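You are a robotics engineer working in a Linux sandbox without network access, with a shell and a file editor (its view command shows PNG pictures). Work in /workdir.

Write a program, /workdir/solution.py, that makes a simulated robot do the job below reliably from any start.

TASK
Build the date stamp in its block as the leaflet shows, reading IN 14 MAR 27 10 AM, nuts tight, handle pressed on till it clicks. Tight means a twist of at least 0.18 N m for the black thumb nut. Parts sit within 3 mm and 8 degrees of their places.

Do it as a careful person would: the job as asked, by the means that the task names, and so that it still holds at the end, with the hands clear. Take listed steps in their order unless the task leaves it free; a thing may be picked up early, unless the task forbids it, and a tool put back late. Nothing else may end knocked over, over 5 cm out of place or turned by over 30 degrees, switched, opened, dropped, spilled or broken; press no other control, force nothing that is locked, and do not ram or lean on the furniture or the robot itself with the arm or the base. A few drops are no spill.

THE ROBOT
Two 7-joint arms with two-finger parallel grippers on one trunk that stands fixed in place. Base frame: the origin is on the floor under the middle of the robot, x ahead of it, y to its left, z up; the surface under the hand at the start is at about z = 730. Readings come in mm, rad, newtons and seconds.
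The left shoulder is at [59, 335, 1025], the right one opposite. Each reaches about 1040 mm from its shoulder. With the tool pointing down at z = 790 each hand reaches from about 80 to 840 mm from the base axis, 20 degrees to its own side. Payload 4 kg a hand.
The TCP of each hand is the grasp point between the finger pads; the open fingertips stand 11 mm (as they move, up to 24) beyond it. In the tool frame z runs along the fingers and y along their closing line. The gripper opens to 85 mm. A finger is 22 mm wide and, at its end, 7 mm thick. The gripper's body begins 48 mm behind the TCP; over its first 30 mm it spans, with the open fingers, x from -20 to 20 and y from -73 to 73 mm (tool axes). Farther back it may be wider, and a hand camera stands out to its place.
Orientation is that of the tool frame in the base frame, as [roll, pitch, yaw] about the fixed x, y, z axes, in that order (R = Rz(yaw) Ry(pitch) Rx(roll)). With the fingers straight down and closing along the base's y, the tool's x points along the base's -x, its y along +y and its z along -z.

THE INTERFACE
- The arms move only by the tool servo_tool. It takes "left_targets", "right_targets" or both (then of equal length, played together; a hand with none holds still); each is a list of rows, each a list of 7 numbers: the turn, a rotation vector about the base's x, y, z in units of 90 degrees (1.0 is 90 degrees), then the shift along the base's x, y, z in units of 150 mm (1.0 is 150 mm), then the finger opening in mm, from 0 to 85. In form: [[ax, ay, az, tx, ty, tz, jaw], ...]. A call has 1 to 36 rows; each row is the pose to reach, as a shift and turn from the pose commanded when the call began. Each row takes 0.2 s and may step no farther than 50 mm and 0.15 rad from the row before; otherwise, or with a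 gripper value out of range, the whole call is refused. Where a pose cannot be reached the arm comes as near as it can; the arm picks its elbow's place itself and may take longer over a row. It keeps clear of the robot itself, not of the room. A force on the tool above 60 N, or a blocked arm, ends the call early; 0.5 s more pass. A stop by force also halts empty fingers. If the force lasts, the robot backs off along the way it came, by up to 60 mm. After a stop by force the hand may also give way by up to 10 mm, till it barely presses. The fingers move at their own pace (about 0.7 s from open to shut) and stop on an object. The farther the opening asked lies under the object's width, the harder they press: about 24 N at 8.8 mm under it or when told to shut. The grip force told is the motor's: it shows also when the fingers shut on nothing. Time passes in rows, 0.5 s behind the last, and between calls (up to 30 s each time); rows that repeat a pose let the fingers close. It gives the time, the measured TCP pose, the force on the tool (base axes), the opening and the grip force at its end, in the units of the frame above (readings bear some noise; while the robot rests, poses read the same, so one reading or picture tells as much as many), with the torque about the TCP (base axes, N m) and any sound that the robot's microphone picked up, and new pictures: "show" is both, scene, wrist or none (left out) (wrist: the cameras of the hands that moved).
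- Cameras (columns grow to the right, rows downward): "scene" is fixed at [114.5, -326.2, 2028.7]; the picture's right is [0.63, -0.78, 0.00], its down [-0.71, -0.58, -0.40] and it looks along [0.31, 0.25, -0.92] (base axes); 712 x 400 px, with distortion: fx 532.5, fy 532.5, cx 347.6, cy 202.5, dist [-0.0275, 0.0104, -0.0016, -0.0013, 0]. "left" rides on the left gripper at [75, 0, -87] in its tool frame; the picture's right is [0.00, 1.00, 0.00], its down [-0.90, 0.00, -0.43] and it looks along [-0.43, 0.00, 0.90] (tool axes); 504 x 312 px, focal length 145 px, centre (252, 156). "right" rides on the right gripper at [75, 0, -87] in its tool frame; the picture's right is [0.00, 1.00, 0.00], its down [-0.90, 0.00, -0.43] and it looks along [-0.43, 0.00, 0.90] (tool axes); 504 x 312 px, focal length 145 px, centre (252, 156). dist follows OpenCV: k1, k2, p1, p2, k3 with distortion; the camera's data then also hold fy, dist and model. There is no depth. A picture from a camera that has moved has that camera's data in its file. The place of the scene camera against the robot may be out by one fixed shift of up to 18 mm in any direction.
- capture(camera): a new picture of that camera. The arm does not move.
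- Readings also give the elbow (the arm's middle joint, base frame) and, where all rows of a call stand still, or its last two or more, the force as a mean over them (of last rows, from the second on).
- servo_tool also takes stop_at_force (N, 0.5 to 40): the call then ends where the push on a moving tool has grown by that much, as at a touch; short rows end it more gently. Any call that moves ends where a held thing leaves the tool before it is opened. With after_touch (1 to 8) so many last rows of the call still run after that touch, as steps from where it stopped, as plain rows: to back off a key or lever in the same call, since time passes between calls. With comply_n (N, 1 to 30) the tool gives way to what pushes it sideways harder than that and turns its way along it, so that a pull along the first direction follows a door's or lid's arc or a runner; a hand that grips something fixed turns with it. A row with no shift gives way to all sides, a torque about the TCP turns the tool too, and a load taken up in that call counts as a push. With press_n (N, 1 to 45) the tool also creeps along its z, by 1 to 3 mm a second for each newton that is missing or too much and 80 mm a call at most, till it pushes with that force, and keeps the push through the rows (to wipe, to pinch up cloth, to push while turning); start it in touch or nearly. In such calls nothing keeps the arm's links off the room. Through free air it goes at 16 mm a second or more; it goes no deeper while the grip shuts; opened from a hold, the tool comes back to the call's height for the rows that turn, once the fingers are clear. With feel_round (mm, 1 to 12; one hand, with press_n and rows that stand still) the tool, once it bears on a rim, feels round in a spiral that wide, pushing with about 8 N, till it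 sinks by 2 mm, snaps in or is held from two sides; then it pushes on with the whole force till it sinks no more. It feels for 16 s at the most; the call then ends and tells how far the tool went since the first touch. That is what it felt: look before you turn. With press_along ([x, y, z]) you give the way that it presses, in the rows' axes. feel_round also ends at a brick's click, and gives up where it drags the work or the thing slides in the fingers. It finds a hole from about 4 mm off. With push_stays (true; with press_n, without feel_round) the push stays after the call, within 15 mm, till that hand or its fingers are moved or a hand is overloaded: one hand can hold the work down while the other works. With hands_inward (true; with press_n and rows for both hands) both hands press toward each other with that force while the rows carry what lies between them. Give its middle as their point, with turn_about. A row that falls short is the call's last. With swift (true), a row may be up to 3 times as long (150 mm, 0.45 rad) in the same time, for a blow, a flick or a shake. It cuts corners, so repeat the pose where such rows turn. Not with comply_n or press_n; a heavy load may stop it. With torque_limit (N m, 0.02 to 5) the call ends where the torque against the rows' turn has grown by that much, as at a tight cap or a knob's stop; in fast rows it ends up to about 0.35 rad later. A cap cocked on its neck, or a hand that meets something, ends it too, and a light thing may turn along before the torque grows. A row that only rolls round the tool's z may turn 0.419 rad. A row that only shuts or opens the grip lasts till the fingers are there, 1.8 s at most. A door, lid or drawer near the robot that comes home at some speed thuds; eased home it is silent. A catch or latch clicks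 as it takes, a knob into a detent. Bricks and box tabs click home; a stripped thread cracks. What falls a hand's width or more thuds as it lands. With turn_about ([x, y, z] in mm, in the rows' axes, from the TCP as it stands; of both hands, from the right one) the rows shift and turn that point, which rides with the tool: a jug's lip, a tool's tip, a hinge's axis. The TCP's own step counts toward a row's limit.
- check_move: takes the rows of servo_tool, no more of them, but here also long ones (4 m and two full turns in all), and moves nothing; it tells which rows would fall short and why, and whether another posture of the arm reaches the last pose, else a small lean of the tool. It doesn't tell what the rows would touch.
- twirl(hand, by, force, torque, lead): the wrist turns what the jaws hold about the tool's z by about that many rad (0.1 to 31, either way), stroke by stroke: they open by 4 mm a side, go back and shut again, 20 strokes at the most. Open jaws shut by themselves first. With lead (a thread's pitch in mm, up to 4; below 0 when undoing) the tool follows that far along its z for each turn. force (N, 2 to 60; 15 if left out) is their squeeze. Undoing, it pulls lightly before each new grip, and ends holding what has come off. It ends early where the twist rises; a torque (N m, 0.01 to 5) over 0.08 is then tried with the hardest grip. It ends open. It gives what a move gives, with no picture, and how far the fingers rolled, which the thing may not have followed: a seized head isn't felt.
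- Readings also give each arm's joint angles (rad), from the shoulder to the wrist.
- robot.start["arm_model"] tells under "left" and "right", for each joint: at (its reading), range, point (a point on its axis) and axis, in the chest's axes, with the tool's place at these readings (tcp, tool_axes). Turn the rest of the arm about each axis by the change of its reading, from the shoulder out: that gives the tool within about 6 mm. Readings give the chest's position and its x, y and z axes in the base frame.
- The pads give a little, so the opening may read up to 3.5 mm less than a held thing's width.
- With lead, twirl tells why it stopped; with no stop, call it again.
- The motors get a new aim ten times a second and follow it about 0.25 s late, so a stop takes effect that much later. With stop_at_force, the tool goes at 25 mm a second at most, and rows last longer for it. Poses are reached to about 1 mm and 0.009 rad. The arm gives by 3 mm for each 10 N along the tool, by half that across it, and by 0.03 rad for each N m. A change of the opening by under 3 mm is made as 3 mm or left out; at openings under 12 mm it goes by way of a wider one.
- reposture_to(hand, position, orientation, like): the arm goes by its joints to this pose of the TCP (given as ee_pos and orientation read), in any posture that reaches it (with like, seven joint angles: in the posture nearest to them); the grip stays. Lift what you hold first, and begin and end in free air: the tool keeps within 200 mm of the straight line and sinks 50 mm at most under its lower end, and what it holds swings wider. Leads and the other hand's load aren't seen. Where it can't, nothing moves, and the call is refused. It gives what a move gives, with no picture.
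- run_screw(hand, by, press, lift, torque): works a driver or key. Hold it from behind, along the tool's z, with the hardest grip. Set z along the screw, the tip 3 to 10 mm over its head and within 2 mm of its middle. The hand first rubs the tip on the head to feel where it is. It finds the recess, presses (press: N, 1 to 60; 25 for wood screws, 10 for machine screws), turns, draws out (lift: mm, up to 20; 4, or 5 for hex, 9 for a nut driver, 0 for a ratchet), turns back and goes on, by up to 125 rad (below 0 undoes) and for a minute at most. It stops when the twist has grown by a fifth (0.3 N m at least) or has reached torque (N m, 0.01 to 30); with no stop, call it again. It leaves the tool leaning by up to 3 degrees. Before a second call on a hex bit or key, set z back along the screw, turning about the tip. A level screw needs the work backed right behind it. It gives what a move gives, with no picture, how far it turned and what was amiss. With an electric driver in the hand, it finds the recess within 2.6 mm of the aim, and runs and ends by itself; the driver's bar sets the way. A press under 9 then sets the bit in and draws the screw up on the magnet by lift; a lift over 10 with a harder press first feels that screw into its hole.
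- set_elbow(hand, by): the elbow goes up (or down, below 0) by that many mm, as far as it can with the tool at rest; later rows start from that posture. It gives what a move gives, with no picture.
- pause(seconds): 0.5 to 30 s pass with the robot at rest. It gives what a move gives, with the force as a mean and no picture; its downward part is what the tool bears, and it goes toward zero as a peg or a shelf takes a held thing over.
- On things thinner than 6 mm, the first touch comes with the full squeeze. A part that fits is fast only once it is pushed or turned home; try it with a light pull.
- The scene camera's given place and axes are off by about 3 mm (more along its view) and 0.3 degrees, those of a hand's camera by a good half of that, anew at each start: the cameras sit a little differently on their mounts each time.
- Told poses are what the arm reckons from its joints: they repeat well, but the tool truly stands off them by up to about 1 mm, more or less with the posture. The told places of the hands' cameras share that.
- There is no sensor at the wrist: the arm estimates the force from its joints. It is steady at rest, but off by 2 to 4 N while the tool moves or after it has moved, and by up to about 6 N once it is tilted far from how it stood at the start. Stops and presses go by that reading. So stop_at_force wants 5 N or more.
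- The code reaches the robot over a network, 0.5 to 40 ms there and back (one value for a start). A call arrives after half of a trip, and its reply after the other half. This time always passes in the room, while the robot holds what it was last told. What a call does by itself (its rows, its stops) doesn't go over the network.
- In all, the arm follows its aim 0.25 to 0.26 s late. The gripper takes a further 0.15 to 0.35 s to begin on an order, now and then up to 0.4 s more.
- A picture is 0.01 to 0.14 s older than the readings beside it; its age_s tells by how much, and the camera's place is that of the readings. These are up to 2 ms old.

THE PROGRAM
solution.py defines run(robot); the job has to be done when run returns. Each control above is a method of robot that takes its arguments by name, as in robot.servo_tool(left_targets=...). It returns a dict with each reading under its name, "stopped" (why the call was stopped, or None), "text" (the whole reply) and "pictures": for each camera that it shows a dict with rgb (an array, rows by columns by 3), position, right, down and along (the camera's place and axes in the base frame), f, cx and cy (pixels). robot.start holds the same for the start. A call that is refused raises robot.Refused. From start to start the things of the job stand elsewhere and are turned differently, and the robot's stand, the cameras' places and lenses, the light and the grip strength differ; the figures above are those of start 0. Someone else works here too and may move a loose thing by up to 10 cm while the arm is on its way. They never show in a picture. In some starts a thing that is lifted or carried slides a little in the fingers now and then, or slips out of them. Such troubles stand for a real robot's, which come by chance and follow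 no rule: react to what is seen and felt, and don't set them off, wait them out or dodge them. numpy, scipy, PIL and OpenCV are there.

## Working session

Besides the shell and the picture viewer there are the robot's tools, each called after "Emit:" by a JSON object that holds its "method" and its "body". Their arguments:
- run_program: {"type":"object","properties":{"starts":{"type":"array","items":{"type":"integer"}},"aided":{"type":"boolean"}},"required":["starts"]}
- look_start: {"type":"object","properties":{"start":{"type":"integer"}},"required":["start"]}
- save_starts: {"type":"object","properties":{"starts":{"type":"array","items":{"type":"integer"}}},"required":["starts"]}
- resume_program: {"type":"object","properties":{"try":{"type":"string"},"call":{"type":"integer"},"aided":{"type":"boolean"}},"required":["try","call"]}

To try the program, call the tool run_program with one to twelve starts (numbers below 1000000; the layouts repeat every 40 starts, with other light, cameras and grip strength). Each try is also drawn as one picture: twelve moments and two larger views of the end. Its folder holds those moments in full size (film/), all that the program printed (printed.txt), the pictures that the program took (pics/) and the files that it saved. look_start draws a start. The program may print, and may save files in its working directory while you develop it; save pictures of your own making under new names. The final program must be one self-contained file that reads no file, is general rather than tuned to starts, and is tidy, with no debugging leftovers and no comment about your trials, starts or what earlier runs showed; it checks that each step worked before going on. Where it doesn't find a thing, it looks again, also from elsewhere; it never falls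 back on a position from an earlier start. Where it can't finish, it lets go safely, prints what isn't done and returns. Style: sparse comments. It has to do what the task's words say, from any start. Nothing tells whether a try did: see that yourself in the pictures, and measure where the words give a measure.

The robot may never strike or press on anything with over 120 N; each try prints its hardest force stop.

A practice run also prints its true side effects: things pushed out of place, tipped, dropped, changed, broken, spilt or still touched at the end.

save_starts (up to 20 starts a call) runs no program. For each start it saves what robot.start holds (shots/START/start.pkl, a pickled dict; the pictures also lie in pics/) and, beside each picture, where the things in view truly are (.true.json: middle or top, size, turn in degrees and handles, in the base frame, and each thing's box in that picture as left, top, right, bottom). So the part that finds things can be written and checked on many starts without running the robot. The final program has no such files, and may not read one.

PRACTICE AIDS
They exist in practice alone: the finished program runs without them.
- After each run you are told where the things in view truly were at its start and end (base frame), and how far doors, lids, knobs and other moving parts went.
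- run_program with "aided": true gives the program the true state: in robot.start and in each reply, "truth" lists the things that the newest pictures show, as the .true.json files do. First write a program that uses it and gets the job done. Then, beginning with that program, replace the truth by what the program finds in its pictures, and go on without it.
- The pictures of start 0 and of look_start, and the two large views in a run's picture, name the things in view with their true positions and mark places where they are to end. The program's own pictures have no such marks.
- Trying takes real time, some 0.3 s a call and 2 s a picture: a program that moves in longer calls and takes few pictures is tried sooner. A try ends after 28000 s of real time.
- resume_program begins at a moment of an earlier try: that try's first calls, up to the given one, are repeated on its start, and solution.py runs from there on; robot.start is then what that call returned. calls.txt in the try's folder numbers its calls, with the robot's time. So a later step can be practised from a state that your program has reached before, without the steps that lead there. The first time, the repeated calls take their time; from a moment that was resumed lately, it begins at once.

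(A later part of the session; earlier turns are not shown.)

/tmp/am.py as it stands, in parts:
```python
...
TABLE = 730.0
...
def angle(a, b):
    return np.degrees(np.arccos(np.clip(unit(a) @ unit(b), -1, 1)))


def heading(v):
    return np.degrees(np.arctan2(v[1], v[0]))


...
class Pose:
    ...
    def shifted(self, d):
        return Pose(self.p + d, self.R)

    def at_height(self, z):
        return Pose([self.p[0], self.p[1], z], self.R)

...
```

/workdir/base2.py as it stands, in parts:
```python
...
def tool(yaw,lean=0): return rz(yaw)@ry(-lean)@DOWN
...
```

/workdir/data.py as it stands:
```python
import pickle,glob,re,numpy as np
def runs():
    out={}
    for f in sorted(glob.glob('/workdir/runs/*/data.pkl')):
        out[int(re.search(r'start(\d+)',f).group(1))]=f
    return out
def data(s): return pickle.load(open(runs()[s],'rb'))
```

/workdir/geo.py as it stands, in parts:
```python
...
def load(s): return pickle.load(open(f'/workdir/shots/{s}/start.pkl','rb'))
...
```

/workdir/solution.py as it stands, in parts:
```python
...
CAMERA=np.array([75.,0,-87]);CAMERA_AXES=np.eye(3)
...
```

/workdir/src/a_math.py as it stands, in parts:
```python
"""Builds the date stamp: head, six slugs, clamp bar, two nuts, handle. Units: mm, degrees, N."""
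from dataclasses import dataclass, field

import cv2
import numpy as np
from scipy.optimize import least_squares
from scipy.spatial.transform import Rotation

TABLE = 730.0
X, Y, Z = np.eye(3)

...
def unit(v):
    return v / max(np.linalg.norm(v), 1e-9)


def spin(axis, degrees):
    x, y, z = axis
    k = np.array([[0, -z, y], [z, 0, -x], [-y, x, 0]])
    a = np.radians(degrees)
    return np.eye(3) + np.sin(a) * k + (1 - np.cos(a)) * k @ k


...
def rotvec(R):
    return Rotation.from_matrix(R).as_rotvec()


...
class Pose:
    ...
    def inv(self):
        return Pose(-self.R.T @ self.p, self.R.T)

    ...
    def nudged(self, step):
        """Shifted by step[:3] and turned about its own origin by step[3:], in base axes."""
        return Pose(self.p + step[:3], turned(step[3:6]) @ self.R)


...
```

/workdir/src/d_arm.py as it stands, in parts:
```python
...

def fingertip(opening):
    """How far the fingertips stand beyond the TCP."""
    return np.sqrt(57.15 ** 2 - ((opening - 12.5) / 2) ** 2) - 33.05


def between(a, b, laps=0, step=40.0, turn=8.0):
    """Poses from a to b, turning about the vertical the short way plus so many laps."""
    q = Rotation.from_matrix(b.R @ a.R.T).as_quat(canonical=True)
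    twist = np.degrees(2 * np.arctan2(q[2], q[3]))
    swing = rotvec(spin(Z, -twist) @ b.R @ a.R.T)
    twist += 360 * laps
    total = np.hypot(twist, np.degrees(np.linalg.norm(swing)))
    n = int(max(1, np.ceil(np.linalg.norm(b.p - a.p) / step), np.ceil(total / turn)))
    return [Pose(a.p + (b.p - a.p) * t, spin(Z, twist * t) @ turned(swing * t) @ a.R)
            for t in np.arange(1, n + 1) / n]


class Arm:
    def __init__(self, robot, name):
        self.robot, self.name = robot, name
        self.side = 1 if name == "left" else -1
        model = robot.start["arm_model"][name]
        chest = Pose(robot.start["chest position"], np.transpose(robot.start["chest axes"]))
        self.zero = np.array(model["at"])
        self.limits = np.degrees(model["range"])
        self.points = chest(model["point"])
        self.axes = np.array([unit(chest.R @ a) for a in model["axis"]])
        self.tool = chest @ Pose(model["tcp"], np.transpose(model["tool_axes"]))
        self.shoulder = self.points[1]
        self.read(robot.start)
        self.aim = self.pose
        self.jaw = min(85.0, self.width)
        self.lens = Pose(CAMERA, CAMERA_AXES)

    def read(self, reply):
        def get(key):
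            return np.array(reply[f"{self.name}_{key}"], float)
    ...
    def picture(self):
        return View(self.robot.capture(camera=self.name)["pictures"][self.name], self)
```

View /workdir/v/a.png

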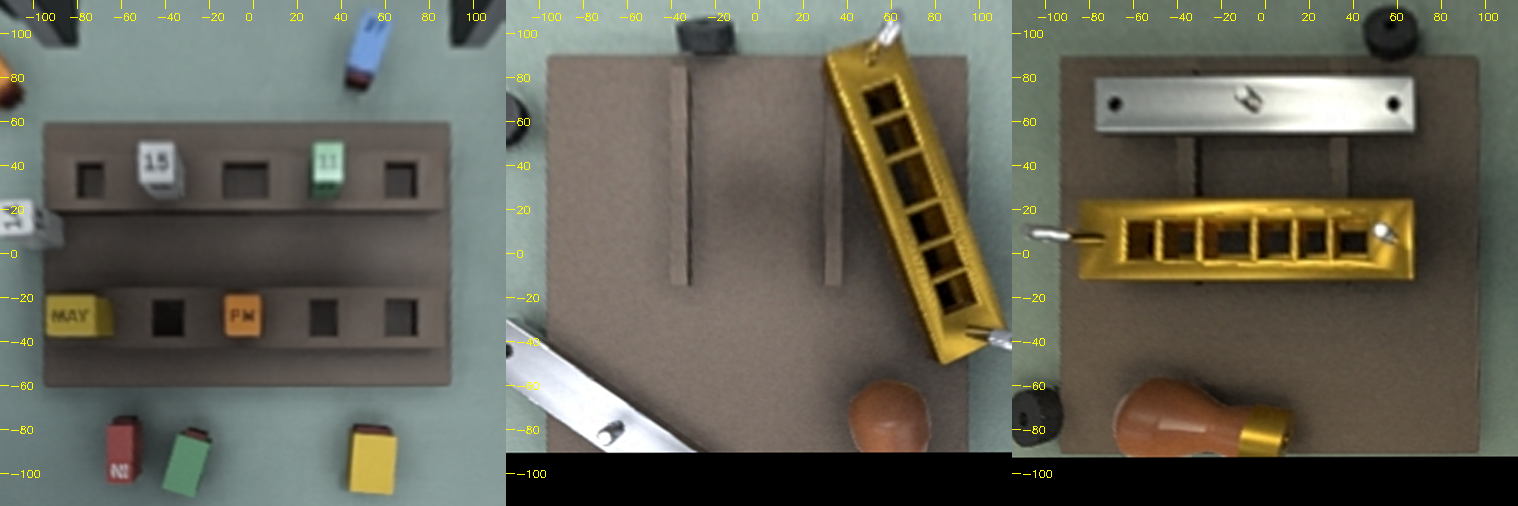

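```bash
cd /workdir; cat > src/b_shapes.py <<'E'


# ---------------------------------------------------------------- models of the things

class Shape:
    """Edge samples for fitting, boxes for hiding and surface points for keeping clear."""

    def __init__(self, name, colour=None, spacing=2.5):
        self.name, self.colour, self.spacing = name, colour, spacing
        self.edges, self.boxes, self.skin = np.zeros((0, 13)), [], np.zeros((0, 3))

    def edge(self, a, b, face, other, sharp=True, trim=1.0):
        a, b = np.array(a, float), np.array(b, float)
        length = np.linalg.norm(b - a)
        count = max(1, round((length - 2 * trim) / self.spacing))
        along = trim + (np.arange(count) + 0.5) / count * (length - 2 * trim)
        rows = [np.r_[a + unit(b - a) * s, unit(b - a), face, other, sharp] for s in along]
        self.edges = np.vstack([self.edges, rows])
        return self

    def box(self, low, high, outlined=True):
        low, high = np.array(low, float), np.array(high, float)
        self.boxes.append((low, high))
        self.skin = np.vstack([self.skin, box_skin(low, high, 2.0)])
        for k in range(3 if outlined else 0):
            i, j = (k + 1) % 3, (k + 2) % 3
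            for si, sj in itertools.product((-1, 1), repeat=2):
                a = np.where((si * AXES[i] + sj * AXES[j]) > 0, high, low)
                self.edge(a, np.where(AXES[k] > 0, high, a), si * AXES[i], sj * AXES[j])
        return self

    def outline(self, corners):
        """A line on a top face, such as the rim of a hole."""
        for a, b in zip(corners, np.roll(corners, -1, axis=0)):
            self.edge(a, b, Z, Z, trim=1.0 if np.linalg.norm(np.subtract(a, b)) > 8 else 0.0)
        return self

    def window(self, x0, x1, y0, y1, z):
        return self.outline([(x0, y0, z), (x1, y0, z), (x1, y1, z), (x0, y1, z)])

    def hole(self, x, radius, z):
        return self.outline([(x + radius * np.cos(a), radius * np.sin(a), z) for a in np.arange(8) * np.pi / 4])

    def lathe(self, profile, x=0.0, sides=24):
        """A round body from its (radius, z) profile, bottom to top."""
        profile = np.array(profile, float)
        slopes = [(0, -1)] + [unit(np.array([dz, -dr])) for dr, dz in np.diff(profile, axis=0)] + [(0, 1)]
        for k in range(sides):
            here, mid, before, after = (spin(Z, (k + d) * 360 / sides) @ X for d in (0, 0.5, -0.5, 1))
            for i, (r, z) in enumerate(profile):
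                below, above = (n[0] * mid + n[1] * Z for n in slopes[i:i + 2])
                self.edge(x * X + r * here + z * Z, x * X + r * after + z * Z, below, above, below @ above < 0.5, 0)
                if i + 1 < len(profile):
                    (r1, z1), n = profile[i + 1], slopes[i + 1]
                    self.edge(x * X + r * here + z * Z, x * X + r1 * here + z1 * Z,
                              above, n[0] * before + n[1] * Z, False, 0)
        heights = np.linspace(profile[0, 1], profile[-1, 1], int(np.ptp(profile[:, 1]) / 2) + 1)
        for z in heights:
            r = np.interp(z, profile[:, 1], profile[:, 0])
            for radius in np.arange(r, 0, -2.0) if z in heights[[0, -1]] else [r]:
                a = np.linspace(0, 2 * np.pi, int(3 * radius) + 4)
                ring = np.c_[x + radius * np.cos(a), radius * np.sin(a), np.full(len(a), z)]
                self.skin = np.vstack([self.skin, ring])
        r = 0.8 * profile[:, 0].min()
        self.boxes.append((np.array([x - r, -r, profile[0, 1]]), np.array([x + r, r, profile[-1, 1]])))
        return self


def box_skin(low, high, step):
    ticks = [np.linspace(a, b, int(np.ceil((b - a) / step)) + 1) for a, b in zip(low, high)]
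    faces = [np.meshgrid(*[t[[0, -1]] if i == k else t for i, t in enumerate(ticks)]) for k in range(3)]
    return np.vstack([np.stack(face, -1).reshape(-1, 3) for face in faces])


@dataclass(eq=False)
class Thing:
    shape: Shape
    pose: Pose
    score: float = 0.0


@dataclass
class Slot:
    colour: str
    text: str
    other_text: str
    width: float
    x: float


SLOTS = [Slot("red", "IN", "", 12, -44.9), Slot("white", "14", "15", 14, -28.7),
         Slot("yellow", "MAR", "MAY", 20, -8.6), Slot("blue", "27", "", 14, 11.6),
         Slot("green", "10", "11", 12, 27.7), Slot("orange", "AM", "PM", 14, 43.9)]
STUDS = (-61.5, 61.5)

# Origins lie in the middle of the main body; z is up in the finished stamp, -y is the label side.
SLUGS = {s.colour: Shape(f"{s.colour} slug", s.colour, 2.0)
         .box((-s.width / 2, -8, -12), (s.width / 2, 8, 15))
         .box((1.5 - s.width / 2, -6.5, -15), (s.width / 2 - 1.5, 6.5, -12), False) for s in SLOTS}
BLOCK = (Shape("block", "slate", 5).box((-92, -52, -10), (92, 52, 10))
         .window(-71, 71, -18, 18, 10).window(-76, 76, -47.5, -29, 10))
HEAD = Shape("head", "brass", 3).box((-70, -17, -8), (70, 17, 8))
BAR = Shape("clamp bar", "steel", 3).box((-70, -12, -4), (70, 12, 4)).box((-3, -3, 4), (3, 3, 16), False)
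for slot in SLOTS:
    HEAD.window(slot.x - slot.width / 2 - 0.55, slot.x + slot.width / 2 + 0.55, -8.6, 8.6, 8)
for stud in STUDS:
    HEAD.box((stud - 3, -3, 8), (stud + 3, 3, 42), False)
    BAR.hole(stud, 3.3, 4)
NUT = Shape("nut", "black").lathe([(13, -6), (13, 6)])
HANDLE = Shape("handle", "wood", 4).lathe(
    [(12.5, -34), (12.5, -18), (10.5, -12), (9.5, -2), (12, 6), (16.5, 14), (17, 24), (14, 31), (8, 35)])
CASE = (Shape("type case", "brown", 8).box((-100, -65, -4), (100, 65, 4))
        .box((-88, 18, 4), (88, 46, 15), False).box((-88, -46, 4), (88, -18, 15), False))
TRAY = (Shape("board", "brown", 8).box((-100, -95, -4), (100, 95, 4))
        .box((31, -15, 4), (39, 85, 12)).box((-39, -15, 4), (-31, 85, 12)))

LENS = Pose([75, 0, -87.8], [[0, -0.9026, -0.4305], [1, 0, 0], [0, -0.4305, 0.9026]])
FINGER_LINES = [((9.5, 44.5, 11), (9.5, 48.5, 11)), ((6, 42.6, 11), (-8, 42.6, 11)),
                ((-11, 42.6, 7), (-11, 42.6, -23)), ((-19, 42, -28), (-19, 28, -52))]
FINGERS = Shape("open fingers", spacing=1.0)
for ends, side in itertools.product(FINGER_LINES, (1, -1)):
    a, b = np.array(ends) * [1, side, 1] - LENS.p
    FINGERS.edge(a, b, -unit(a), -unit(a), trim=0)


def fingertip(opening):
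    """How far the fingertips stand beyond the TCP."""
    return np.sqrt(57.15 ** 2 - ((opening - 12.5) / 2) ** 2) - 33.05


def hand_boxes(shut, opened):
    """The space that the hand takes between two openings; the two pads come first."""
    tip, back, inner, outer = fingertip(shut), fingertip(opened), shut / 2, opened / 2
    finger = [((-11, inner, back - 37), (11, outer + 7, tip)),
              ((-11, outer, back - 37), (11, outer + 11, back - 12)),
              ((-14, inner + 2, back - 60), (14, outer + 20, back - 30)),
              ((-20, 0, -80), (20, max(outer + 31, 62), back - 55))]
    boxes = []
    for (x0, y0, z0), (x1, y1, z1) in finger:
        boxes += [((x0, y0, z0), (x1, y1, z1)), ((x0, -y1, z0), (x1, -y0, z1))]
    return [(np.array(low, float), np.array(high, float)) for low, high in boxes]
E
cat > src/c_view.py <<'E'


# ---------------------------------------------------------------- pictures

# Ranges of log(red / green), log(blue / green) and log brightness, all against the table's colour.
COLOURS = {
    "table": (-0.06, 0.045, -0.07, 0.05, -0.9, 0.4), "slate": (-0.01, 0.10, 0.06, 0.20, -1.1, 0.1),
    "brown": (0.14, 0.34, -0.15, 0.05, -1.3, 0.0), "black": (-0.03, 0.15, 0.0, 0.22, -3.5, -0.6),
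    "steel": (0.02, 0.17, 0.0, 0.18, -0.65, 1.5), "brass": (0.12, 1.1, -5, -0.42, -2.2, 1.5),
    "wood": (0.38, 0.8, -0.55, -0.13, -1.0, 0.7), "red": (0.5, 2.0, -0.22, 0.25, -0.65, 1.0),
    "white": (0.06, 0.18, -0.05, 0.09, -0.55, 1.5), "yellow": (0.12, 0.39, -2.5, -0.42, -0.7, 1.2),
    "blue": (-0.8, -0.07, 0.2, 1.0, -0.9, 1.2), "green": (-1.0, -0.14, -0.7, -0.1, -1.1, 0.8),
    "orange": (0.41, 1.0, -2.5, -0.42, -0.7, 1.2), "rubber": (0.3, 2.5, -0.6, 0.5, -3.5, -0.55)}


def sample(image, uv):
    grid = uv.reshape(-1, 2).astype(np.float32)
    grid = np.pad(grid, ((0, 1024 - len(grid) % 1024), (0, 0))).reshape(-1, 1024, 2)
    values = cv2.remap(image, grid, None, cv2.INTER_LINEAR, borderMode=cv2.BORDER_REPLICATE)
    return values.reshape(-1, *image.shape[2:])[:uv.size // 2].reshape(uv.shape[:-1] + image.shape[2:])


def behind(boxes, eye, points):
    """Which of the points the boxes hide from the eye."""
    low, high = (np.array(corners)[:, None] for corners in zip(*boxes))
    ray = points - eye + 1e-9
    t0, t1 = (low + 0.3 - eye) / ray, (high - 0.3 - eye) / ray
    enter, leave = np.minimum(t0, t1).max(2), np.maximum(t0, t1).min(2)
    return ((enter < leave) & (enter < 0.995) & (leave > 0)).any(0)


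class View:
    def __init__(self, picture, tool, lens, opening, table_tint=None):
        self.rgb = picture["rgb"].astype(np.float32)
        self.f, self.centre = picture["f"], np.array([picture["cx"], picture["cy"]]) - 0.5
        self.tool, self.camera, self.opening = tool, tool @ lens, opening
        logs = np.log(cv2.GaussianBlur(self.rgb, (0, 0), 0.6) + 1)
        tones = np.dstack([logs[..., 0] - logs[..., 1], logs[..., 2] - logs[..., 1], logs.max(2)])
        seen = tones[:175:2, 60:-60:2].reshape(-1, 3)
        seen = seen[seen[:, 2] > 3.5]
        if table_tint is None:
            counts, a, b = np.histogram2d(seen[:, 0], seen[:, 1], 25, [(-0.35, 0.15), (-0.35, 0.15)])
            i, j = np.unravel_index(cv2.GaussianBlur(counts, (0, 0), 0.8).argmax(), counts.shape)
            table_tint = np.array([a[i], b[j]]) + 0.01
        near = np.abs(seen[:, :2] - table_tint).max(1) < 0.045
        bare = seen[near] if near.sum() > 150 else np.c_[np.tile(table_tint, (len(seen), 1)), seen[:, 2] + 0.3]
        self.table_tint = np.median(bare[:, :2], axis=0)
        self.tones = tones - np.r_[self.table_tint, np.percentile(bare[:, 2], 70)].astype(np.float32)
        self.masks = {}
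        self.clear = np.ones(self.rgb.shape[:2], np.float32)
        self.clear[[0, 1, -2, -1]] = self.clear[:, [0, 1, -2, -1]] = self.clear[246:] = 0
        for low, high in hand_boxes(opening - 2, opening + 2):
            corners = self.project(tool(list(itertools.product(*zip(low - X, high + X)))))
            cv2.fillConvexPoly(self.clear, cv2.convexHull(corners.round().astype(np.int32)), 0)

    def mask(self, colour):
        if colour not in self.masks:
            low, high = np.reshape(COLOURS[colour], (3, 2)).T
            inside = ((self.tones > low) & (self.tones < high)).all(2).astype(np.float32)
            self.masks[colour] = np.maximum(inside, self.mask("brass")) if colour == "wood" else inside
        return self.masks[colour]

    def project(self, points):
        local = (points - self.camera.p) @ self.camera.R
        return self.centre + self.f * local[..., :2] / np.maximum(local[..., 2:], 5)

    def sees(self, points, things=(), held=False):
        uv = self.project(points)
        if held:
            inverse = self.tool.inv()
            seen = ~behind(hand_boxes(self.opening, self.opening), inverse(self.camera.p), inverse(points))
            seen &= (np.abs(uv - self.centre) < self.centre - 4).all(1) & (uv[:, 1] < 246)
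        else:
            seen = sample(self.clear, uv) > 0.99
        for thing in things:
            inverse = thing.pose.inv()
            seen &= ~behind(thing.shape.boxes, inverse(self.camera.p), inverse(points))
        return seen

    def edges(self, thing, reach, others=(), held=False):
        """For the model's visible edges: pixels to the edge found, strength, Jacobian, colour fit."""
        shape, pose = thing.shape, thing.pose
        eye = pose.inv()(self.camera.p) - shape.edges[:, :3]
        eye /= np.linalg.norm(eye, axis=1, keepdims=True)
        facing = np.c_[(shape.edges[:, 6:9] * eye).sum(1), (shape.edges[:, 9:12] * eye).sum(1)]
        rim = (facing[:, 0] > 0) != (facing[:, 1] > 0)
        keep = np.flatnonzero(rim | ((facing.min(1) > 0.25) & (shape.edges[:, 12] > 0)))
        if shape is not FINGERS:
            keep = keep[self.sees(pose(shape.edges[keep, :3]), [thing, *others], held)]
        rows, rim = shape.edges[keep], rim[keep]
        points = pose(rows[:, :3])
        uv = self.project(points)
        along = self.project(points + 0.5 * rows[:, 3:6] @ pose.R.T) - uv
        scale = np.linalg.norm(along, axis=1) + 1e-9
        along /= scale[:, None]
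        normal = along[:, ::-1] * [1, -1]
        outward = self.project(points + 0.5 * (rows[:, 6:9] + rows[:, 9:12]) @ pose.R.T) - uv
        normal *= np.where((outward * normal).sum(1) < 0, -1, 1)[:, None]

        steps = np.arange(-reach - 1.25, reach + 1.3, 0.5)
        line = uv[:, None] + steps[:, None] * normal[:, None]
        profile = sum(sample(self.rgb, line + k * along[:, None]) for k in (-1, 0, 1)) / 3
        contrast = np.linalg.norm(profile[:, 3:] - profile[:, :-3], axis=2)
        line, steps = line[:, 3:] - 0.75 * normal[:, None], steps[3:] - 0.75
        merit = contrast / (profile[:, 1:-2].mean(2) + 40) * np.exp(-(steps / (reach + 0.5)) ** 2)
        fit = np.zeros(len(rows))
        if shape.colour:
            inner, outer = (sample(self.mask(shape.colour), line + k * normal[:, None]) for k in (-1.5, 1.5))
            merit *= np.where(rim[:, None], 0.25 + inner * (1 - outer), 1)
            fit = (inner - outer)[:, len(steps) // 2]
        peaks = (contrast[:, 1:-1] >= contrast[:, :-2]) & (contrast[:, 1:-1] >= contrast[:, 2:])
        best, index = (merit[:, 1:-1] * peaks).argmax(1) + 1, np.arange(len(rows))
        before, at, after = (contrast[index, best + k] for k in (-1, 0, 1))
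        offset = steps[best] + 0.25 * np.clip((after - before) / (2 * at - before - after + 1e-6), -1, 1)
        strength = np.clip(at / (profile[index, best + 1].mean(1) + 40) / 0.2, 0, 1) * peaks[index, best - 1]

        local = (points - self.camera.p) @ self.camera.R
        pull = np.c_[normal, -(normal * local[:, :2]).sum(1) / local[:, 2]] * self.f / local[:, 2:]
        pull = pull @ self.camera.R.T
        jacobian = np.c_[pull, np.cross(points - pose.p, pull)]
        return offset, strength * np.minimum(1, 2 * scale * shape.spacing), jacobian, fit[rim]


FREE, ON_TABLE = (20, 20, 20, 30, 30, 30), (20, 20, 0.001, 0.001, 0.001, 30)


def fit_edges(shape, pose, views, leeway=FREE, reaches=(4, 3, 2, 2, 1.5, 1.5), others=(), held=False, axes=AXES):
    """Moves a model onto its edges in the views; leeway is in mm and degrees, along the axes."""
    thing, moved = Thing(shape, pose), np.zeros(6)
    spread = np.kron(np.eye(2), axes) * np.r_[leeway[:3], np.radians(leeway[3:])]
    for reach in reaches:
        found = [view.edges(thing, reach, others, held) for view in views]
        offset, strength, jacobian, colour_fit = (np.concatenate(column) for column in zip(*found))
        if len(offset) < 12:
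            return Thing(shape, thing.pose)
        jacobian, step = jacobian @ spread, np.zeros(6)
        for width in (reach, reach / 2, reach / 3):
            weight = strength / (1 + ((offset - jacobian @ step) / width) ** 2) ** 2
            step = np.linalg.solve(jacobian.T * weight @ jacobian + np.eye(6), jacobian.T * weight @ offset - moved)
        moved += step
        thing.pose = thing.pose.nudged(spread @ step)
    support = np.mean(strength * np.exp(-((offset - jacobian @ step) / 0.7) ** 2))
    thing.score = (support + colour_fit.mean()) / 2 if shape.colour and len(colour_fit) else support
    return thing


def calibrated_lens(views):
    """The camera's true seat on the hand, from where the open fingers show."""
    views = [copy.copy(view) for view in views]
    for view in views:
        view.camera = LENS
    fingers = fit_edges(FINGERS, Pose(LENS.p), views, (2, 2, 2, 0.2, 0.2, 0.2), (5, 4, 3, 2, 1.5, 1.5))
    return Pose(LENS.p) @ fingers.pose.inv() @ LENS
E
python - <<'E'
s=open('/workdir/src/a_math.py').read()
s=s.replace("from dataclasses import dataclass, field\n","import copy\nimport itertools\nfrom dataclasses import dataclass\n").replace("from scipy.optimize import least_squares\n","from scipy import ndimage\n").replace("X, Y, Z = np.eye(3)","AXES = X, Y, Z = np.eye(3)")
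open('/workdir/src/a_math.py','w').write(s)
s=open('/workdir/src/d_arm.py').read()
i=s.index("def fingertip");j=s.index("def between")
s=s[:i]+s[j:]
s=s.replace("self.lens = Pose(CAMERA, CAMERA_AXES)","self.lens, self.table_tint = LENS, None")
open('/workdir/src/d_arm.py','w').write(s)
E
mv src/d_arm.py src/e_arm.py
cat > build.sh <<'E'
#!/bin/sh
cd /workdir; cat src/*.py > S.py; cat S.py "$@" > solution.py
E
chmod +x build.sh; ./build.sh
cat > t_cal.py <<'E'
from S import *
from geo import load
import S,time
np.set_printoptions(suppress=True,precision=2,linewidth=150)
V=[View(load(s)['pictures'][h],Pose(),LENS,85) for s in range(40) for h in('left','right')]
t=time.time();Q=[];res=[]
for v in V:
    f=fit_edges(FINGERS,Pose(LENS.p),[v],(2,2,2,.2,.2,.2),(5,4,3,2,1.5,1.5))
    o,st,J,_=v.edges(f,2);res.append(np.where(st>.5,o,np.nan));Q.append(np.r_[f.pose.p-LENS.p,np.degrees(rotvec(f.pose.R)),f.score])
Q=np.array(Q);print(time.time()-t,Q.mean(0),Q.std(0));print(np.nanmedian(res,0));print(np.nanstd(res,0))
im=V[0].rgb.copy();im[V[0].clear<1]+=[80,0,0];im=cv2.resize(im[150:312,100:404].clip(0,255).astype(np.uint8),None,fx=3,fy=3)
for u in V[0].project(FINGERS.edges[:,:3]+LENS.p+Q[0,:3]): cv2.circle(im,tuple(((u-[100,150]+.5)*3).astype(int)),1,(0,255,0),-1)
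cv2.imwrite('v/a.png',im[:,:,::-1])
E
python t_cal.py
```

```text
0.35140228271484375 [ 0.26  0.08 -0.84 -0.   -0.01 -0.    0.63] [1.35 1.04 1.81 0.04 0.02 0.03 0.03]
[ 0.7   0.34  0.29  0.41  0.89  0.35 -0.35 -0.54  0.03  0.03  0.02  0.01  0.04  0.03  0.03  0.04  0.03  0.05  0.04  0.02  0.03  0.05  0.02  0.02
  0.    0.01  0.02  0.02  0.02  0.    0.01  0.01  0.02  0.01  0.03  0.06  0.03  0.01 -0.01 -0.02 -0.01 -0.01  0.01  0.03  0.01  0.01  0.01  0.01
  0.01  0.02  0.02  0.02  0.02  0.01 -0.   -0.   -0.01 -0.01 -0.01  0.    0.01  0.01  0.02  0.02  0.01 -0.   -0.    0.01  0.03  0.02  0.03  0.02
  0.02  0.02  0.01  0.    0.    0.02  0.02  0.01  0.01 -0.   -0.   -0.01 -0.    0.01  0.02  0.   -0.01 -0.01 -0.01 -0.02 -0.    0.01 -0.    0.
 -1.08 -1.06 -0.99 -0.83 -0.8  -0.66 -0.94 -0.51 -0.    0.34  0.38  0.6   0.73  0.95  1.15  1.15  0.55 -0.29 -0.19 -0.14 -0.43 -0.76 -0.63 -1.01
 -1.24 -1.45 -1.39 -1.76 -1.05 -0.62 -0.68 -1.09 -0.8  -0.48 -0.34  0.05  0.53  0.74  1.04  0.98  0.79  0.53  0.39  0.19 -0.18 -0.65 -1.09 -0.86
 -0.39 -0.79 -1.08 -1.01 -0.95 -0.22 -1.22 -1.27]
[1.38 1.42 1.2  1.08 1.32 1.34 1.12 1.06 0.15 0.15 0.16 0.17 0.2  0.22 0.24 0.27 0.12 0.13 0.13 0.12 0.11 0.14 0.29 0.3  0.33 0.25 0.25 0.28 0.34
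 0.33 0.39 0.33 0.25 0.37 0.17 0.22 0.09 0.06 0.07 0.07 0.07 0.07 0.07 0.07 0.08 0.08 0.07 0.08 0.08 0.07 0.08 0.1  0.13 0.11 0.09 0.11 0.12 0.12
 0.1  0.15 0.21 0.27 0.31 0.28 0.12 0.14 0.24 0.21 0.28 0.34 0.35 0.27 0.22 0.1  0.09 0.08 0.09 0.16 0.15 0.17 0.19 0.23 0.27 0.13 0.15 0.19 0.19
 0.14 0.13 0.12 0.09 0.12 0.11 0.1  0.08 0.21 1.32 1.08 0.96 1.08 0.82 1.27 1.28 1.25 1.17 1.01 0.85 0.85 0.87 0.99 1.21 1.13 1.24 1.07 1.07 1.09
 1.05 1.   0.91 0.77 0.61 0.68 0.95 0.39 1.21 1.12 1.35 1.31 1.3  1.17 1.17 1.25 1.23 1.04 1.03 0.88 0.9  0.96 1.07 1.04 1.16 1.15 1.23 1.34 1.29
 1.22 1.1  0.95 0.91 0.7  0.66 0.29]
```

View /workdir/v/a.png

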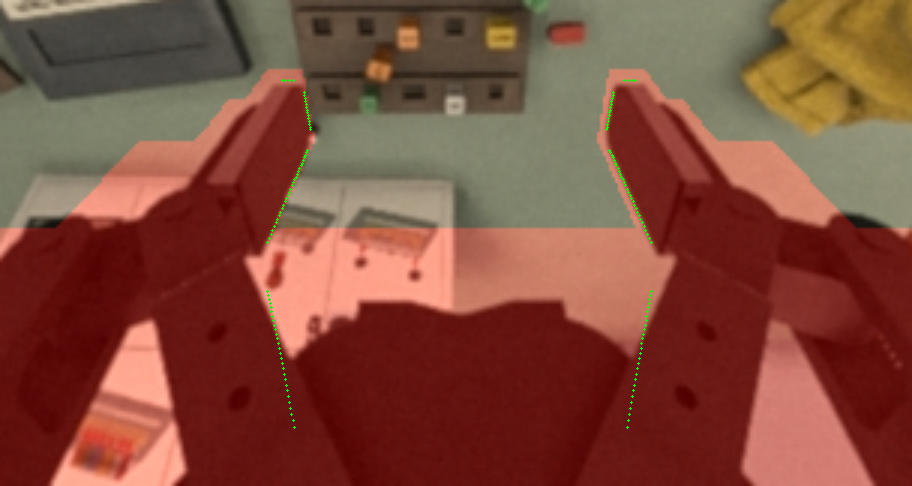

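```bash
cd /workdir; cat > t_cal.py <<'E'
from S import *
from geo import load
import S,time
np.set_printoptions(suppress=True,precision=2,linewidth=150)
V=[View(load(s)['pictures'][h],Pose(),LENS,85) for s in range(40) for h in('left','right')]
def back(uv,x):
    d=LENS.R@np.r_[(np.array(uv)-V[0].centre)/V[0].f,1];return (LENS.p+d*(x-LENS.p[0])/d[0])*[1,-1,1]
L=np.array([((8.2,44.5,10.2),(8.2,48.0,10.2)),((6,42.6,10.2),(-8,42.6,10.2)),((-10.75,42.6,7),(-10.75,42.6,-23)),(back((176.5,188),7),back((166,206),7))],float)
def mk():
    F=Shape('f',spacing=1.0);ids=[];ts=[]
    for k,ends in enumerate(L):
        for side in(1,-1):
            a,b=ends*[1,side,1]-LENS.p;n=len(F.edges);F.edge(a,b,-unit(a),-unit(a),trim=0);m=len(F.edges)-n;ids+=[k]*m;ts+=list((np.arange(m)+.5)/m)
    S.FINGERS=F;return F,np.array(ids),np.array(ts)
for it in range(5):
    F,ids,ts=mk();Q=[];res=[]
    for v in V:
        f=fit_edges(F,Pose(LENS.p),[v],(2,2,2,.2,.2,.2),(5,4,3,2,1.5,1.5))
        o,st,J,_=v.edges(f,2);res.append(np.where(st>.5,o,np.nan));Q.append(np.r_[f.pose.p-LENS.p,np.degrees(rotvec(f.pose.R)),f.score])
    Q=np.array(Q);r=np.nanmedian(res,0)
    print(Q.mean(0),Q.std(0),[np.nanmedian(np.nanstd(res,0)[ids==k]).round(2) for k in range(4)])
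    L[:,:,[0,2]]+=Q.mean(0)[[0,2]]
    for k in (0,3):
        m=np.flatnonzero(ids==k);h=m[:len(m)//2];g=J[h[0],:3];sg=np.sign((J[m,:3]*np.where(np.isin(m,h)[:,None],1,[1,-1,1]))@g)
        c=np.polyfit(ts[m],r[m]*sg,1) if k else [0,np.mean(r[m]*sg)]
        for e in(0,1): L[k,e]+=g/(g@g)*np.polyval(c,e)
print(L.round(1).tolist());print(r[ids==0],r[ids==3])
im=V[0].rgb.copy();im=cv2.resize(im[165:245,140:364].clip(0,255).astype(np.uint8),None,fx=4,fy=4)
for u in V[0].project(F.edges[:,:3]+LENS.p+Q[0,:3]): cv2.circle(im,tuple(((u-[140,165]+.5)*4).astype(int)),1,(0,255,0),-1)
cv2.imwrite('v/a.png',im[:,:,::-1])
E
python t_cal.py
```

```text
[ 0.21  0.1  -0.09  0.    0.01 -0.    0.77] [1.34 1.08 1.88 0.04 0.02 0.03 0.03] [np.float64(0.48), np.float64(0.15), np.float64(0.17), np.float64(1.08)]
[-0.    0.1  -0.01  0.    0.01 -0.    0.77] [1.34 1.08 1.88 0.04 0.02 0.03 0.03] [np.float64(0.47), np.float64(0.15), np.float64(0.16), np.float64(1.07)]
[ 0.    0.1  -0.01  0.    0.01 -0.    0.77] [1.34 1.08 1.88 0.04 0.02 0.03 0.03] [np.float64(0.46), np.float64(0.14), np.float64(0.16), np.float64(1.04)]
[-0.01  0.1  -0.01  0.    0.01 -0.    0.78] [1.34 1.08 1.88 0.04 0.02 0.04 0.03] [np.float64(0.45), np.float64(0.14), np.float64(0.16), np.float64(1.04)]
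[-0.01  0.1  -0.01  0.    0.01 -0.    0.78] [1.34 1.08 1.88 0.04 0.02 0.04 0.03] [np.float64(0.46), np.float64(0.14), np.float64(0.16), np.float64(1.03)]
[[[8.5, 44.5, 10.1], [8.5, 48.0, 10.1]], [[6.2, 42.6, 10.1], [-7.8, 42.6, 10.1]], [[-10.6, 42.6, 6.9], [-10.6, 42.6, -23.1]], [[7.2, 55.6, -1.3], [7.2, 53.8, -19.2]]]
[ 0.03  0.04  0.04  0.03  0.03  0.02  0.02 -0.02] [ 0.03  0.03 -0.01 -0.06 -0.04 -0.05 -0.08 -0.22 -0.38 -0.44 -0.52 -0.73 -0.94 -1.09 -1.27 -1.28 -1.56 -1.69  0.06 -0.03  0.    0.04  0.01  0.05
  0.02 -0.26 -0.37 -0.46 -0.55 -0.66 -0.84 -0.99 -1.25 -1.2  -1.78 -1.5 ]
```

View /workdir/v/a.png

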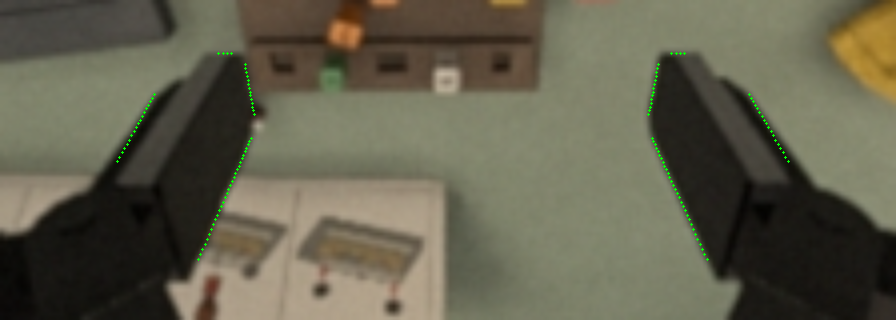

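```bash
cd /workdir; sed -i 's/(back((176.5,188),7),back((166,206),7))/((7.2,55.7,-1.3),(7.2,55.7,-18))/; s/for k in (0,3):/for k in (0,):/; s/range(5)/range(3)/' t_cal.py; python t_cal.py | tail -4
```

```text
[-0.    0.1  -0.01 -0.    0.01  0.    0.92] [1.35 1.08 1.85 0.04 0.02 0.04 0.05] [np.float64(0.49), np.float64(0.2), np.float64(0.17), np.float64(0.22)]
[[[8.2, 44.5, 10.3], [8.2, 48.0, 10.3]], [[5.9, 42.6, 10.2], [-8.1, 42.6, 10.2]], [[-10.8, 42.6, 7.0], [-10.8, 42.6, -23.0]], [[7.1, 55.7, -1.3], [7.1, 55.7, -18.0]]]
[ 0.06  0.04  0.06  0.09  0.03 -0.05 -0.03  0.06] [ 0.05  0.02 -0.    0.01  0.    0.05  0.05  0.03  0.    0.01  0.01  0.    0.    0.01  0.01  0.03  0.01  0.01 -0.01  0.01  0.03  0.03  0.04  0.02
  0.03  0.05  0.05  0.05  0.03  0.01  0.01  0.01  0.02  0.02]
```

```bash
cd /workdir; python - <<'E'
s=open('src/b_shapes.py').read()
i=s.index("FINGER_LINES =");j=s.index("FINGERS = ")
s=s[:i]+'''FINGER_LINES = [((8.2, 44.5, 10.3), (8.2, 48, 10.3)), ((6, 42.6, 10.2), (-8, 42.6, 10.2)),
                ((-10.8, 42.6, 7), (-10.8, 42.6, -23)), ((7.1, 55.7, -1), (7.1, 55.7, -18))]
'''+s[j:]
s=s.replace("((-20, 0, -80), (20, max(outer + 31, 62), back - 55))]","((-20, 0.75 * inner, -80), (20, max(outer + 31, 62), back - 52))]")
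open('src/b_shapes.py','w').write(s)
E
cat > src/d_find.py <<'E'


# ---------------------------------------------------------------- finding things

LYING = [spin(Y, 90), spin(Y, 90) @ spin(Z, 90)]


def evidence(views, colour, low, high, heights, step):
    """A grid, and for each of its points the share of the views that show the colour there."""
    grid = np.stack(np.meshgrid(np.arange(low[0], high[0], step), np.arange(low[1], high[1], step),
                                heights, indexing="ij"), -1).astype(np.float32)
    votes, seen = np.zeros((2, *grid.shape[:3]), np.float32)
    for view in views:
        columns = np.linalg.norm(grid[:, :, 0, :2] - view.camera.p[:2], axis=2) < 1.3 * (view.camera.p[2] - TABLE)
        found = sample(np.dstack([view.clear, view.clear * view.mask(colour)]), view.project(grid[columns]))
        seen[columns] += found[..., 0]
        votes[columns] += found[..., 1]
    return grid, votes / np.maximum(seen, 1.6)


def footprint_match(plan, size, yaw, step):
    """How well a turned rectangle, full inside and empty around, fits at each cell of a plan."""
    half = np.array(size) / 2
    n = int((np.linalg.norm(half) + 8) / step) + 1
    cells = np.stack(np.meshgrid(*[np.arange(-n, n + 1) * step] * 2, indexing="ij"), -1)
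    out = (np.abs(cells @ spin(Z, yaw)[:2, :2]) - half).max(2)
    inside, ring = np.clip(0.5 - out / step, 0, 1), (out > 3) & (out < 9)
    kernel = inside / inside.sum() - 0.7 * ring / ring.sum()
    return cv2.filter2D(plan, -1, kernel.astype(np.float32), borderType=cv2.BORDER_CONSTANT)


def rests(shape):
    """Ways of lying: the turn, the footprint, and the heights at which the origin may be."""
    if shape in (CASE, TRAY, BLOCK):
        low, high = shape.boxes[0]
        return [(AXES, (high - low)[:2], [TABLE - low[2]])]
    heights = np.arange(TABLE + 4, TABLE + 36, 3.0)
    if shape is HANDLE:
        return [(LYING[0], (66, 28), heights + 8), (AXES, (31, 31), heights + 24)]
    size = shape.boxes[0][1] - shape.boxes[0][0]
    if shape in SLUGS.values():
        return [(R, np.abs(R @ size)[:2], heights) for R in [AXES] + LYING]
    return [(AXES, (23, 23) if shape is NUT else size[:2], heights)]


def guesses(shape, views, low, high, count):
    """For the likeliest places of a shape, the poses worth trying there."""
    ways, big = rests(shape), shape in (CASE, TRAY, BLOCK)
    step = 4.0 if big else 2.5 if shape in (HEAD, BAR) or high[1] - low[1] > 400 else 1.5
    heights = [2 * ways[0][2][0] - TABLE] if big else np.unique(np.concatenate([way[2] for way in ways])[::len(ways)])
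    grid, share = evidence(views, shape.colour, low, high, heights, step)
    solid = np.clip(share if big else (share - 0.4) / 0.5, 0, 1)
    plan = solid.max(2)
    tries = [(way, yaw) for way in ways
             for yaw in np.arange(0, 180, 5 if max(way[1]) > 100 else 15 if way[1][0] != way[1][1] else 180)]
    matches = np.array([footprint_match(plan, way[1], yaw, step) for way, yaw in tries])
    best, places = matches.max(0), []
    for _ in range(count):
        i, j = np.unravel_index(best.argmax(), best.shape)
        if best[i, j] < 0.2:
            break
        poses, centre = [], grid[i, j, 0].astype(float)
        for way in ways:
            yaw = max((matches[k, i, j], yaw) for k, (tried, yaw) in enumerate(tries) if tried is way)[1]
            local = (grid - centre) @ spin(Z, yaw)
            weight = solid * (np.abs(local[..., :2]) < np.array(way[1]) / 2).all(3) + 1e-9
            slope, z = 0, way[2][0]
            if not big:
                slope, z = np.polyfit(local[..., 0].ravel(), grid[..., 2].ravel(), 1, w=weight.ravel())
            pitch = np.degrees(np.arctan(slope)) if way[1][0] > 60 else 0
            poses.append(Pose(centre, spin(Z, yaw) @ spin(Y, -pitch) @ way[0]).at_height(z))
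        places.append(poses)
        best[np.linalg.norm(grid[:, :, 0] - centre, axis=2) < max(20, min(ways[0][1]))] = 0
    return places


def variants(shape, poses, wide):
    """The poses with their look-alikes; wide adds leaning ones."""
    def about(pose, axis, angles):
        return [Pose(pose.p, spin(axis, a) @ pose.R) for a in angles]

    first = poses[0]
    if shape is NUT:
        sides = [spin(Z, a) @ X for a in range(0, 360, 60)]
        return [p for side in sides for p in about(first, side, (35, 70))] if wide else poses
    if shape is HANDLE:
        return [] if wide else about(first, Z, (0, 180)) + [poses[1].at_height(TABLE + 34 + 8)]
    if shape in SLUGS.values():
        if wide:
            return about(first, Z, (30, 60, 120, 150)) + [
                p for pose in poses[1:] for p in about(pose, np.cross(Z, pose.R[:, 2]), (-55, -25, 25, 55))]
        return about(first.at_height(max(first.p[2], TABLE + 15)), Z, (0, 90)) + poses[1:]
    if shape in (HEAD, BAR) and wide:
        return about(first, first.R[:, 0], (-20, 20)) + about(first, first.R[:, 1], (-12, 12)) + [
            first.shifted(d) for d in (8 * first.R[:, 0], -8 * first.R[:, 0], 6 * Z, -6 * Z)]
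    return [] if wide else about(first, Z, (0, 90, 180, 270) if shape is TRAY else (0, 180) if shape is not BAR else (0,))


def tone_at(thing, views, points, image):
    """The mean of a picture-derived image over those points of a thing that can be seen."""
    world = thing.pose(points)
    values = np.concatenate([sample(image(view), view.project(world))[view.sees(world, [thing])] for view in views])
    return values.mean() if len(values) else 0.0


def flipped(thing):
    if thing.shape in SLUGS.values():
        return Thing(thing.shape, thing.pose @ Pose(3 * Z, spin(X, 180)), thing.score)
    return Thing(thing.shape, thing.pose @ Pose(R=spin(Z, 180)), thing.score)


def marks(thing, views):
    """Higher where the thing's one-sided features show as this pose has them."""
    def light(view):
        return view.tones[..., 2]

    if thing.shape is BLOCK:
        return tone_at(thing, views, box_skin((-70, -46, 10), (70, -31, 10), 5), light)
    if thing.shape is HEAD:
        walls = [((a.x + a.width / 2 + b.x - b.width / 2) / 2, y, 8) for a, b in zip(SLOTS, SLOTS[1:]) for y in range(-6, 7)]
        return tone_at(thing, views, np.array(walls), light)
    if thing.shape in SLUGS.values():
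        foot = tone_at(thing, views, box_skin(*thing.shape.boxes[1], 1.5), lambda view: view.mask("rubber"))
        return foot + 0.3 * (thing.pose.R[2, 2] > 0.9)
    return 0.0


def refine(shape, pose, views, others=(), reaches=(4, 3, 2, 2, 1.5, 1.5)):
    big = shape in (CASE, TRAY, BLOCK)
    return fit_edges(shape, pose, views, ON_TABLE if big else FREE, reaches, others)


def find(shape, views, low, high, count=1, others=()):
    """The things of a shape that the views show between two corners of the table, best first."""
    things = []
    for poses in guesses(shape, views, low, high, count + 2):
        near = sorted(views, key=lambda view: np.linalg.norm(view.camera.p - poses[0].p)
                      + 500 * (not view.sees(poses[0].p[None]).any()))[:4]
        fits = []
        for wide in (False, True):
            fits += [refine(shape, pose, near, others, (5, 4, 3, 2)) for pose in variants(shape, poses, wide)]
            best = max(fits, key=lambda thing: thing.score)
            if best.score > 0.7:
                break
        best = max(best, flipped(best), key=lambda thing: marks(thing, near))
        best = refine(shape, best.pose, near, others, (3, 2, 1.5, 1.5))
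        if TABLE < best.pose.p[2] < TABLE + 70:
            things.append(best)
    kept = []
    for thing in sorted(things, key=lambda thing: -thing.score):
        if all(np.linalg.norm(thing.pose.p - other.pose.p) > 12 for other in kept):
            kept.append(thing)
    return kept[:count]
E
./build.sh
cat > dv.py <<'E'
from S import *
from data import *
import time
np.set_printoptions(suppress=True,precision=2,linewidth=150)
NAMES={'setting block':BLOCK,'stamp head':HEAD,'clamp bar':BAR,'black thumb nut':NUT,'stamp handle':HANDLE,'type case':CASE,'stamp board':TRAY,**{c+' type slug':s for c,s in SLUGS.items()}}
def views(s):
    D=data(s);P=D['pics'];V=[None]*len(P);L={}
    for h in('left','right'):
        ii=[i for i,p in enumerate(P) if p['hand']==h];tint=None
        for i in ii:
            p=P[i];V[i]=View(p,Pose(p['p'],p['R']),LENS,85,tint);tint=V[i].table_tint if tint is None else tint;V[i].tag=p['tag'];V[i].truth=p['truth'];V[i].hand=h
        L[h]=calibrated_lens([V[i] for i in ii[:4]])
        for i in ii: V[i].camera=V[i].tool@L[h]
    return D,V,L
def centre(t):
    return t.pose({HEAD:[0,0,17],BAR:[0,0,6],CASE:[0,0,5.5],TRAY:[0,0,4]}.get(t.shape,[0,0,0]))
def tilt(t): return angle(t.pose.R[:,2],Z)
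def draw(v,things,scale=3,box=None):
    im=cv2.resize(v.rgb.clip(0,255).astype(np.uint8)[:,:,::-1],None,fx=scale,fy=scale,interpolation=cv2.INTER_CUBIC)
    for t in things:
        p=t.pose(t.shape.edges[:,:3]);e=t.shape.edges;eye=t.pose.inv()(v.camera.p)-e[:,:3];f=np.c_[(e[:,6:9]*eye).sum(1),(e[:,9:12]*eye).sum(1)]>0
        for u in v.project(p[(f[:,0]!=f[:,1])|(f.all(1)&(e[:,12]>0))]): cv2.circle(im,tuple(((u+.5)*scale).astype(int)),1,(255,0,255),-1)
    if box:
        u=(v.project(things[0].pose.p)*scale).astype(int)+box*scale;im=cv2.copyMakeBorder(im,*[box*scale]*4,0)
        u=np.clip(u,box*scale,np.array(im.shape[1::-1])-box*scale);im=im[u[1]-box*scale:u[1]+box*scale,u[0]-box*scale:u[0]+box*scale]
    return im
E
cat > t_find.py <<'E'
from dv import *
import sys
for s in map(int,sys.argv[1:]):
    D,V,L=views(s);print('start',s,[L[h].p-LENS.p for h in L])
    for n,sh in NAMES.items():
        t0=time.time();T=[t for t in D['truth'] if t['name']==n]
        cnt=2 if sh is NUT or n.split()[0] in('white','yellow','green','orange') else 1
        F=find(sh,V[:8],(400,-640),(880,460),cnt+1);out=[]
        for f in F:
            c=centre(f);t=min(T,key=lambda t:np.linalg.norm(c-t['centre'])) if T else None
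            d=c-t['centre'] if t else c
            out.append('%.2f '%f.score+('[%.1f %.1f %.1f] t%d/%d y%d'%(*d,tilt(f),t['tilt'],(heading(f.pose.R[:,0])-t['yaw']+180)%360-180) if t and np.linalg.norm(d)<15 else 'X%s'%c.round()))
        print('%-7s %.1fs'%(sh.name[:7],time.time()-t0),' | '.join(out))
E
python t_find.py 3 5
```

```text
start 3 [array([ 2.04, -1.82, -2.51]), array([-0.04, -0.61,  0.2 ])]
block   0.3s 0.43 [0.6 0.9 -0.0] t0/0 y0 | 0.17 X[ 772. -108.  740.]
head    1.5s 0.70 [1.4 0.5 -0.3] t6/7 y0 | 0.42 X[ 709. -443.  765.]
clamp b 1.1s 0.61 [-0.2 0.9 0.1] t1/0 y0 | 0.45 [-7.3 -8.4 4.9] t9/0 y0
nut     1.2s 0.66 [1.2 0.8 -0.5] t2/0 y38 | 0.54 [1.1 0.4 -0.8] t46/49 y66 | 0.31 X[ 733. -117.  751.]
handle  1.0s 0.28 X[ 725. -427.  781.] | 0.27 X[559.  32. 766.]
type ca 0.2s 0.64 [0.7 1.6 0.5] t0/0 y0 | 0.25 X[ 658. -348.  740.]
board   0.2s 0.40 [0.3 0.7 -0.0] t0/0 y0 | 0.26 X[627.  91. 738.]
red slu 1.5s 0.57 [1.0 0.8 0.9] t86/90 y-1 | 0.16 X[ 575. -452.  745.]
white s 2.3s 0.64 [0.3 0.8 0.9] t1/0 y0 | 0.57 [0.8 1.6 0.5] t3/0 y1 | 0.38 X[ 738. -152.  740.]
yellow  2.3s 0.75 [1.0 1.5 -0.4] t91/90 y179 | 0.60 [0.6 3.7 3.0] t140/0 y0 | 0.42 X[ 625. -470.  750.]
blue sl 1.1s 0.69 [-0.6 1.4 0.6] t91/90 y-1
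green s 1.1s 0.72 [1.0 -0.0 0.1] t90/90 y-127 | 0.52 [0.8 0.1 0.3] t3/0 y179
orange  2.2s 0.63 [0.7 1.3 0.1] t1/0 y-179 | 0.60 [-0.3 0.3 0.8] t89/90 y34 | 0.23 X[ 555. -449.  744.]
start 5 [array([ 0.15,  1.59, -1.49]), array([ 0.32, -1.23, -1.41])]
block   0.4s 0.42 [0.6 -0.2 0.0] t0/0 y0 | 0.18 X[503. -71. 740.]
head    1.4s 0.72 [-0.0 0.9 0.3] t0/0 y0 | 0.44 X[ 662. -342.  770.]
clamp b 1.2s 0.64 [-0.2 1.3 -0.6] t1/0 y-179 | 0.50 X[ 626. -129.  751.]
nut     1.3s 0.56 [-0.7 0.6 0.6] t19/20 y102 | 0.38 [-3.0 0.3 -0.8] t6/20 y96 | 0.28 X[538. -31. 738.]
handle  1.0s 0.72 [-0.4 0.2 -0.0] t85/85 y155 | 0.23 X[ 657. -260.  761.]
type ca 0.2s 0.59 [0.6 -0.1 0.5] t0/0 y179 | 0.25 X[ 611. -320.  740.]
board   0.3s 0.37 [0.2 0.4 0.0] t0/0 y0 | 0.32 X[627. 140. 738.]
red slu 1.1s 0.65 [0.3 -0.1 1.1] t90/90 y139 | 0.23 X[541.  83. 738.]
white s 2.2s 0.62 [0.1 -0.2 1.0] t1/0 y-179 | 0.58 [0.6 0.4 1.7] t4/0 y-3 | 0.53 X[ 664. -130.  746.]
yellow  2.1s 0.74 [1.2 -0.0 -0.3] t67/67 y0 | 0.57 [0.4 -0.8 -0.3] t1/0 y-1 | 0.35 X[ 656. -375.  757.]
blue sl 1.3s 0.78 [0.6 -0.1 0.0] t89/90 y-91 | 0.29 X[640. 267. 757.]
green s 1.5s 0.53 [0.7 0.8 1.2] t3/0 y0 | 0.48 [0.6 1.0 -0.3] t34/90 y-98 | 0.22 X[715. 265. 755.]
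orange  1.5s 0.68 [0.9 -0.4 0.2] t90/90 y-47 | 0.58 [0.8 0.3 0.2] t2/0 y0 | 0.33 X[ 663. -303.  755.]
```

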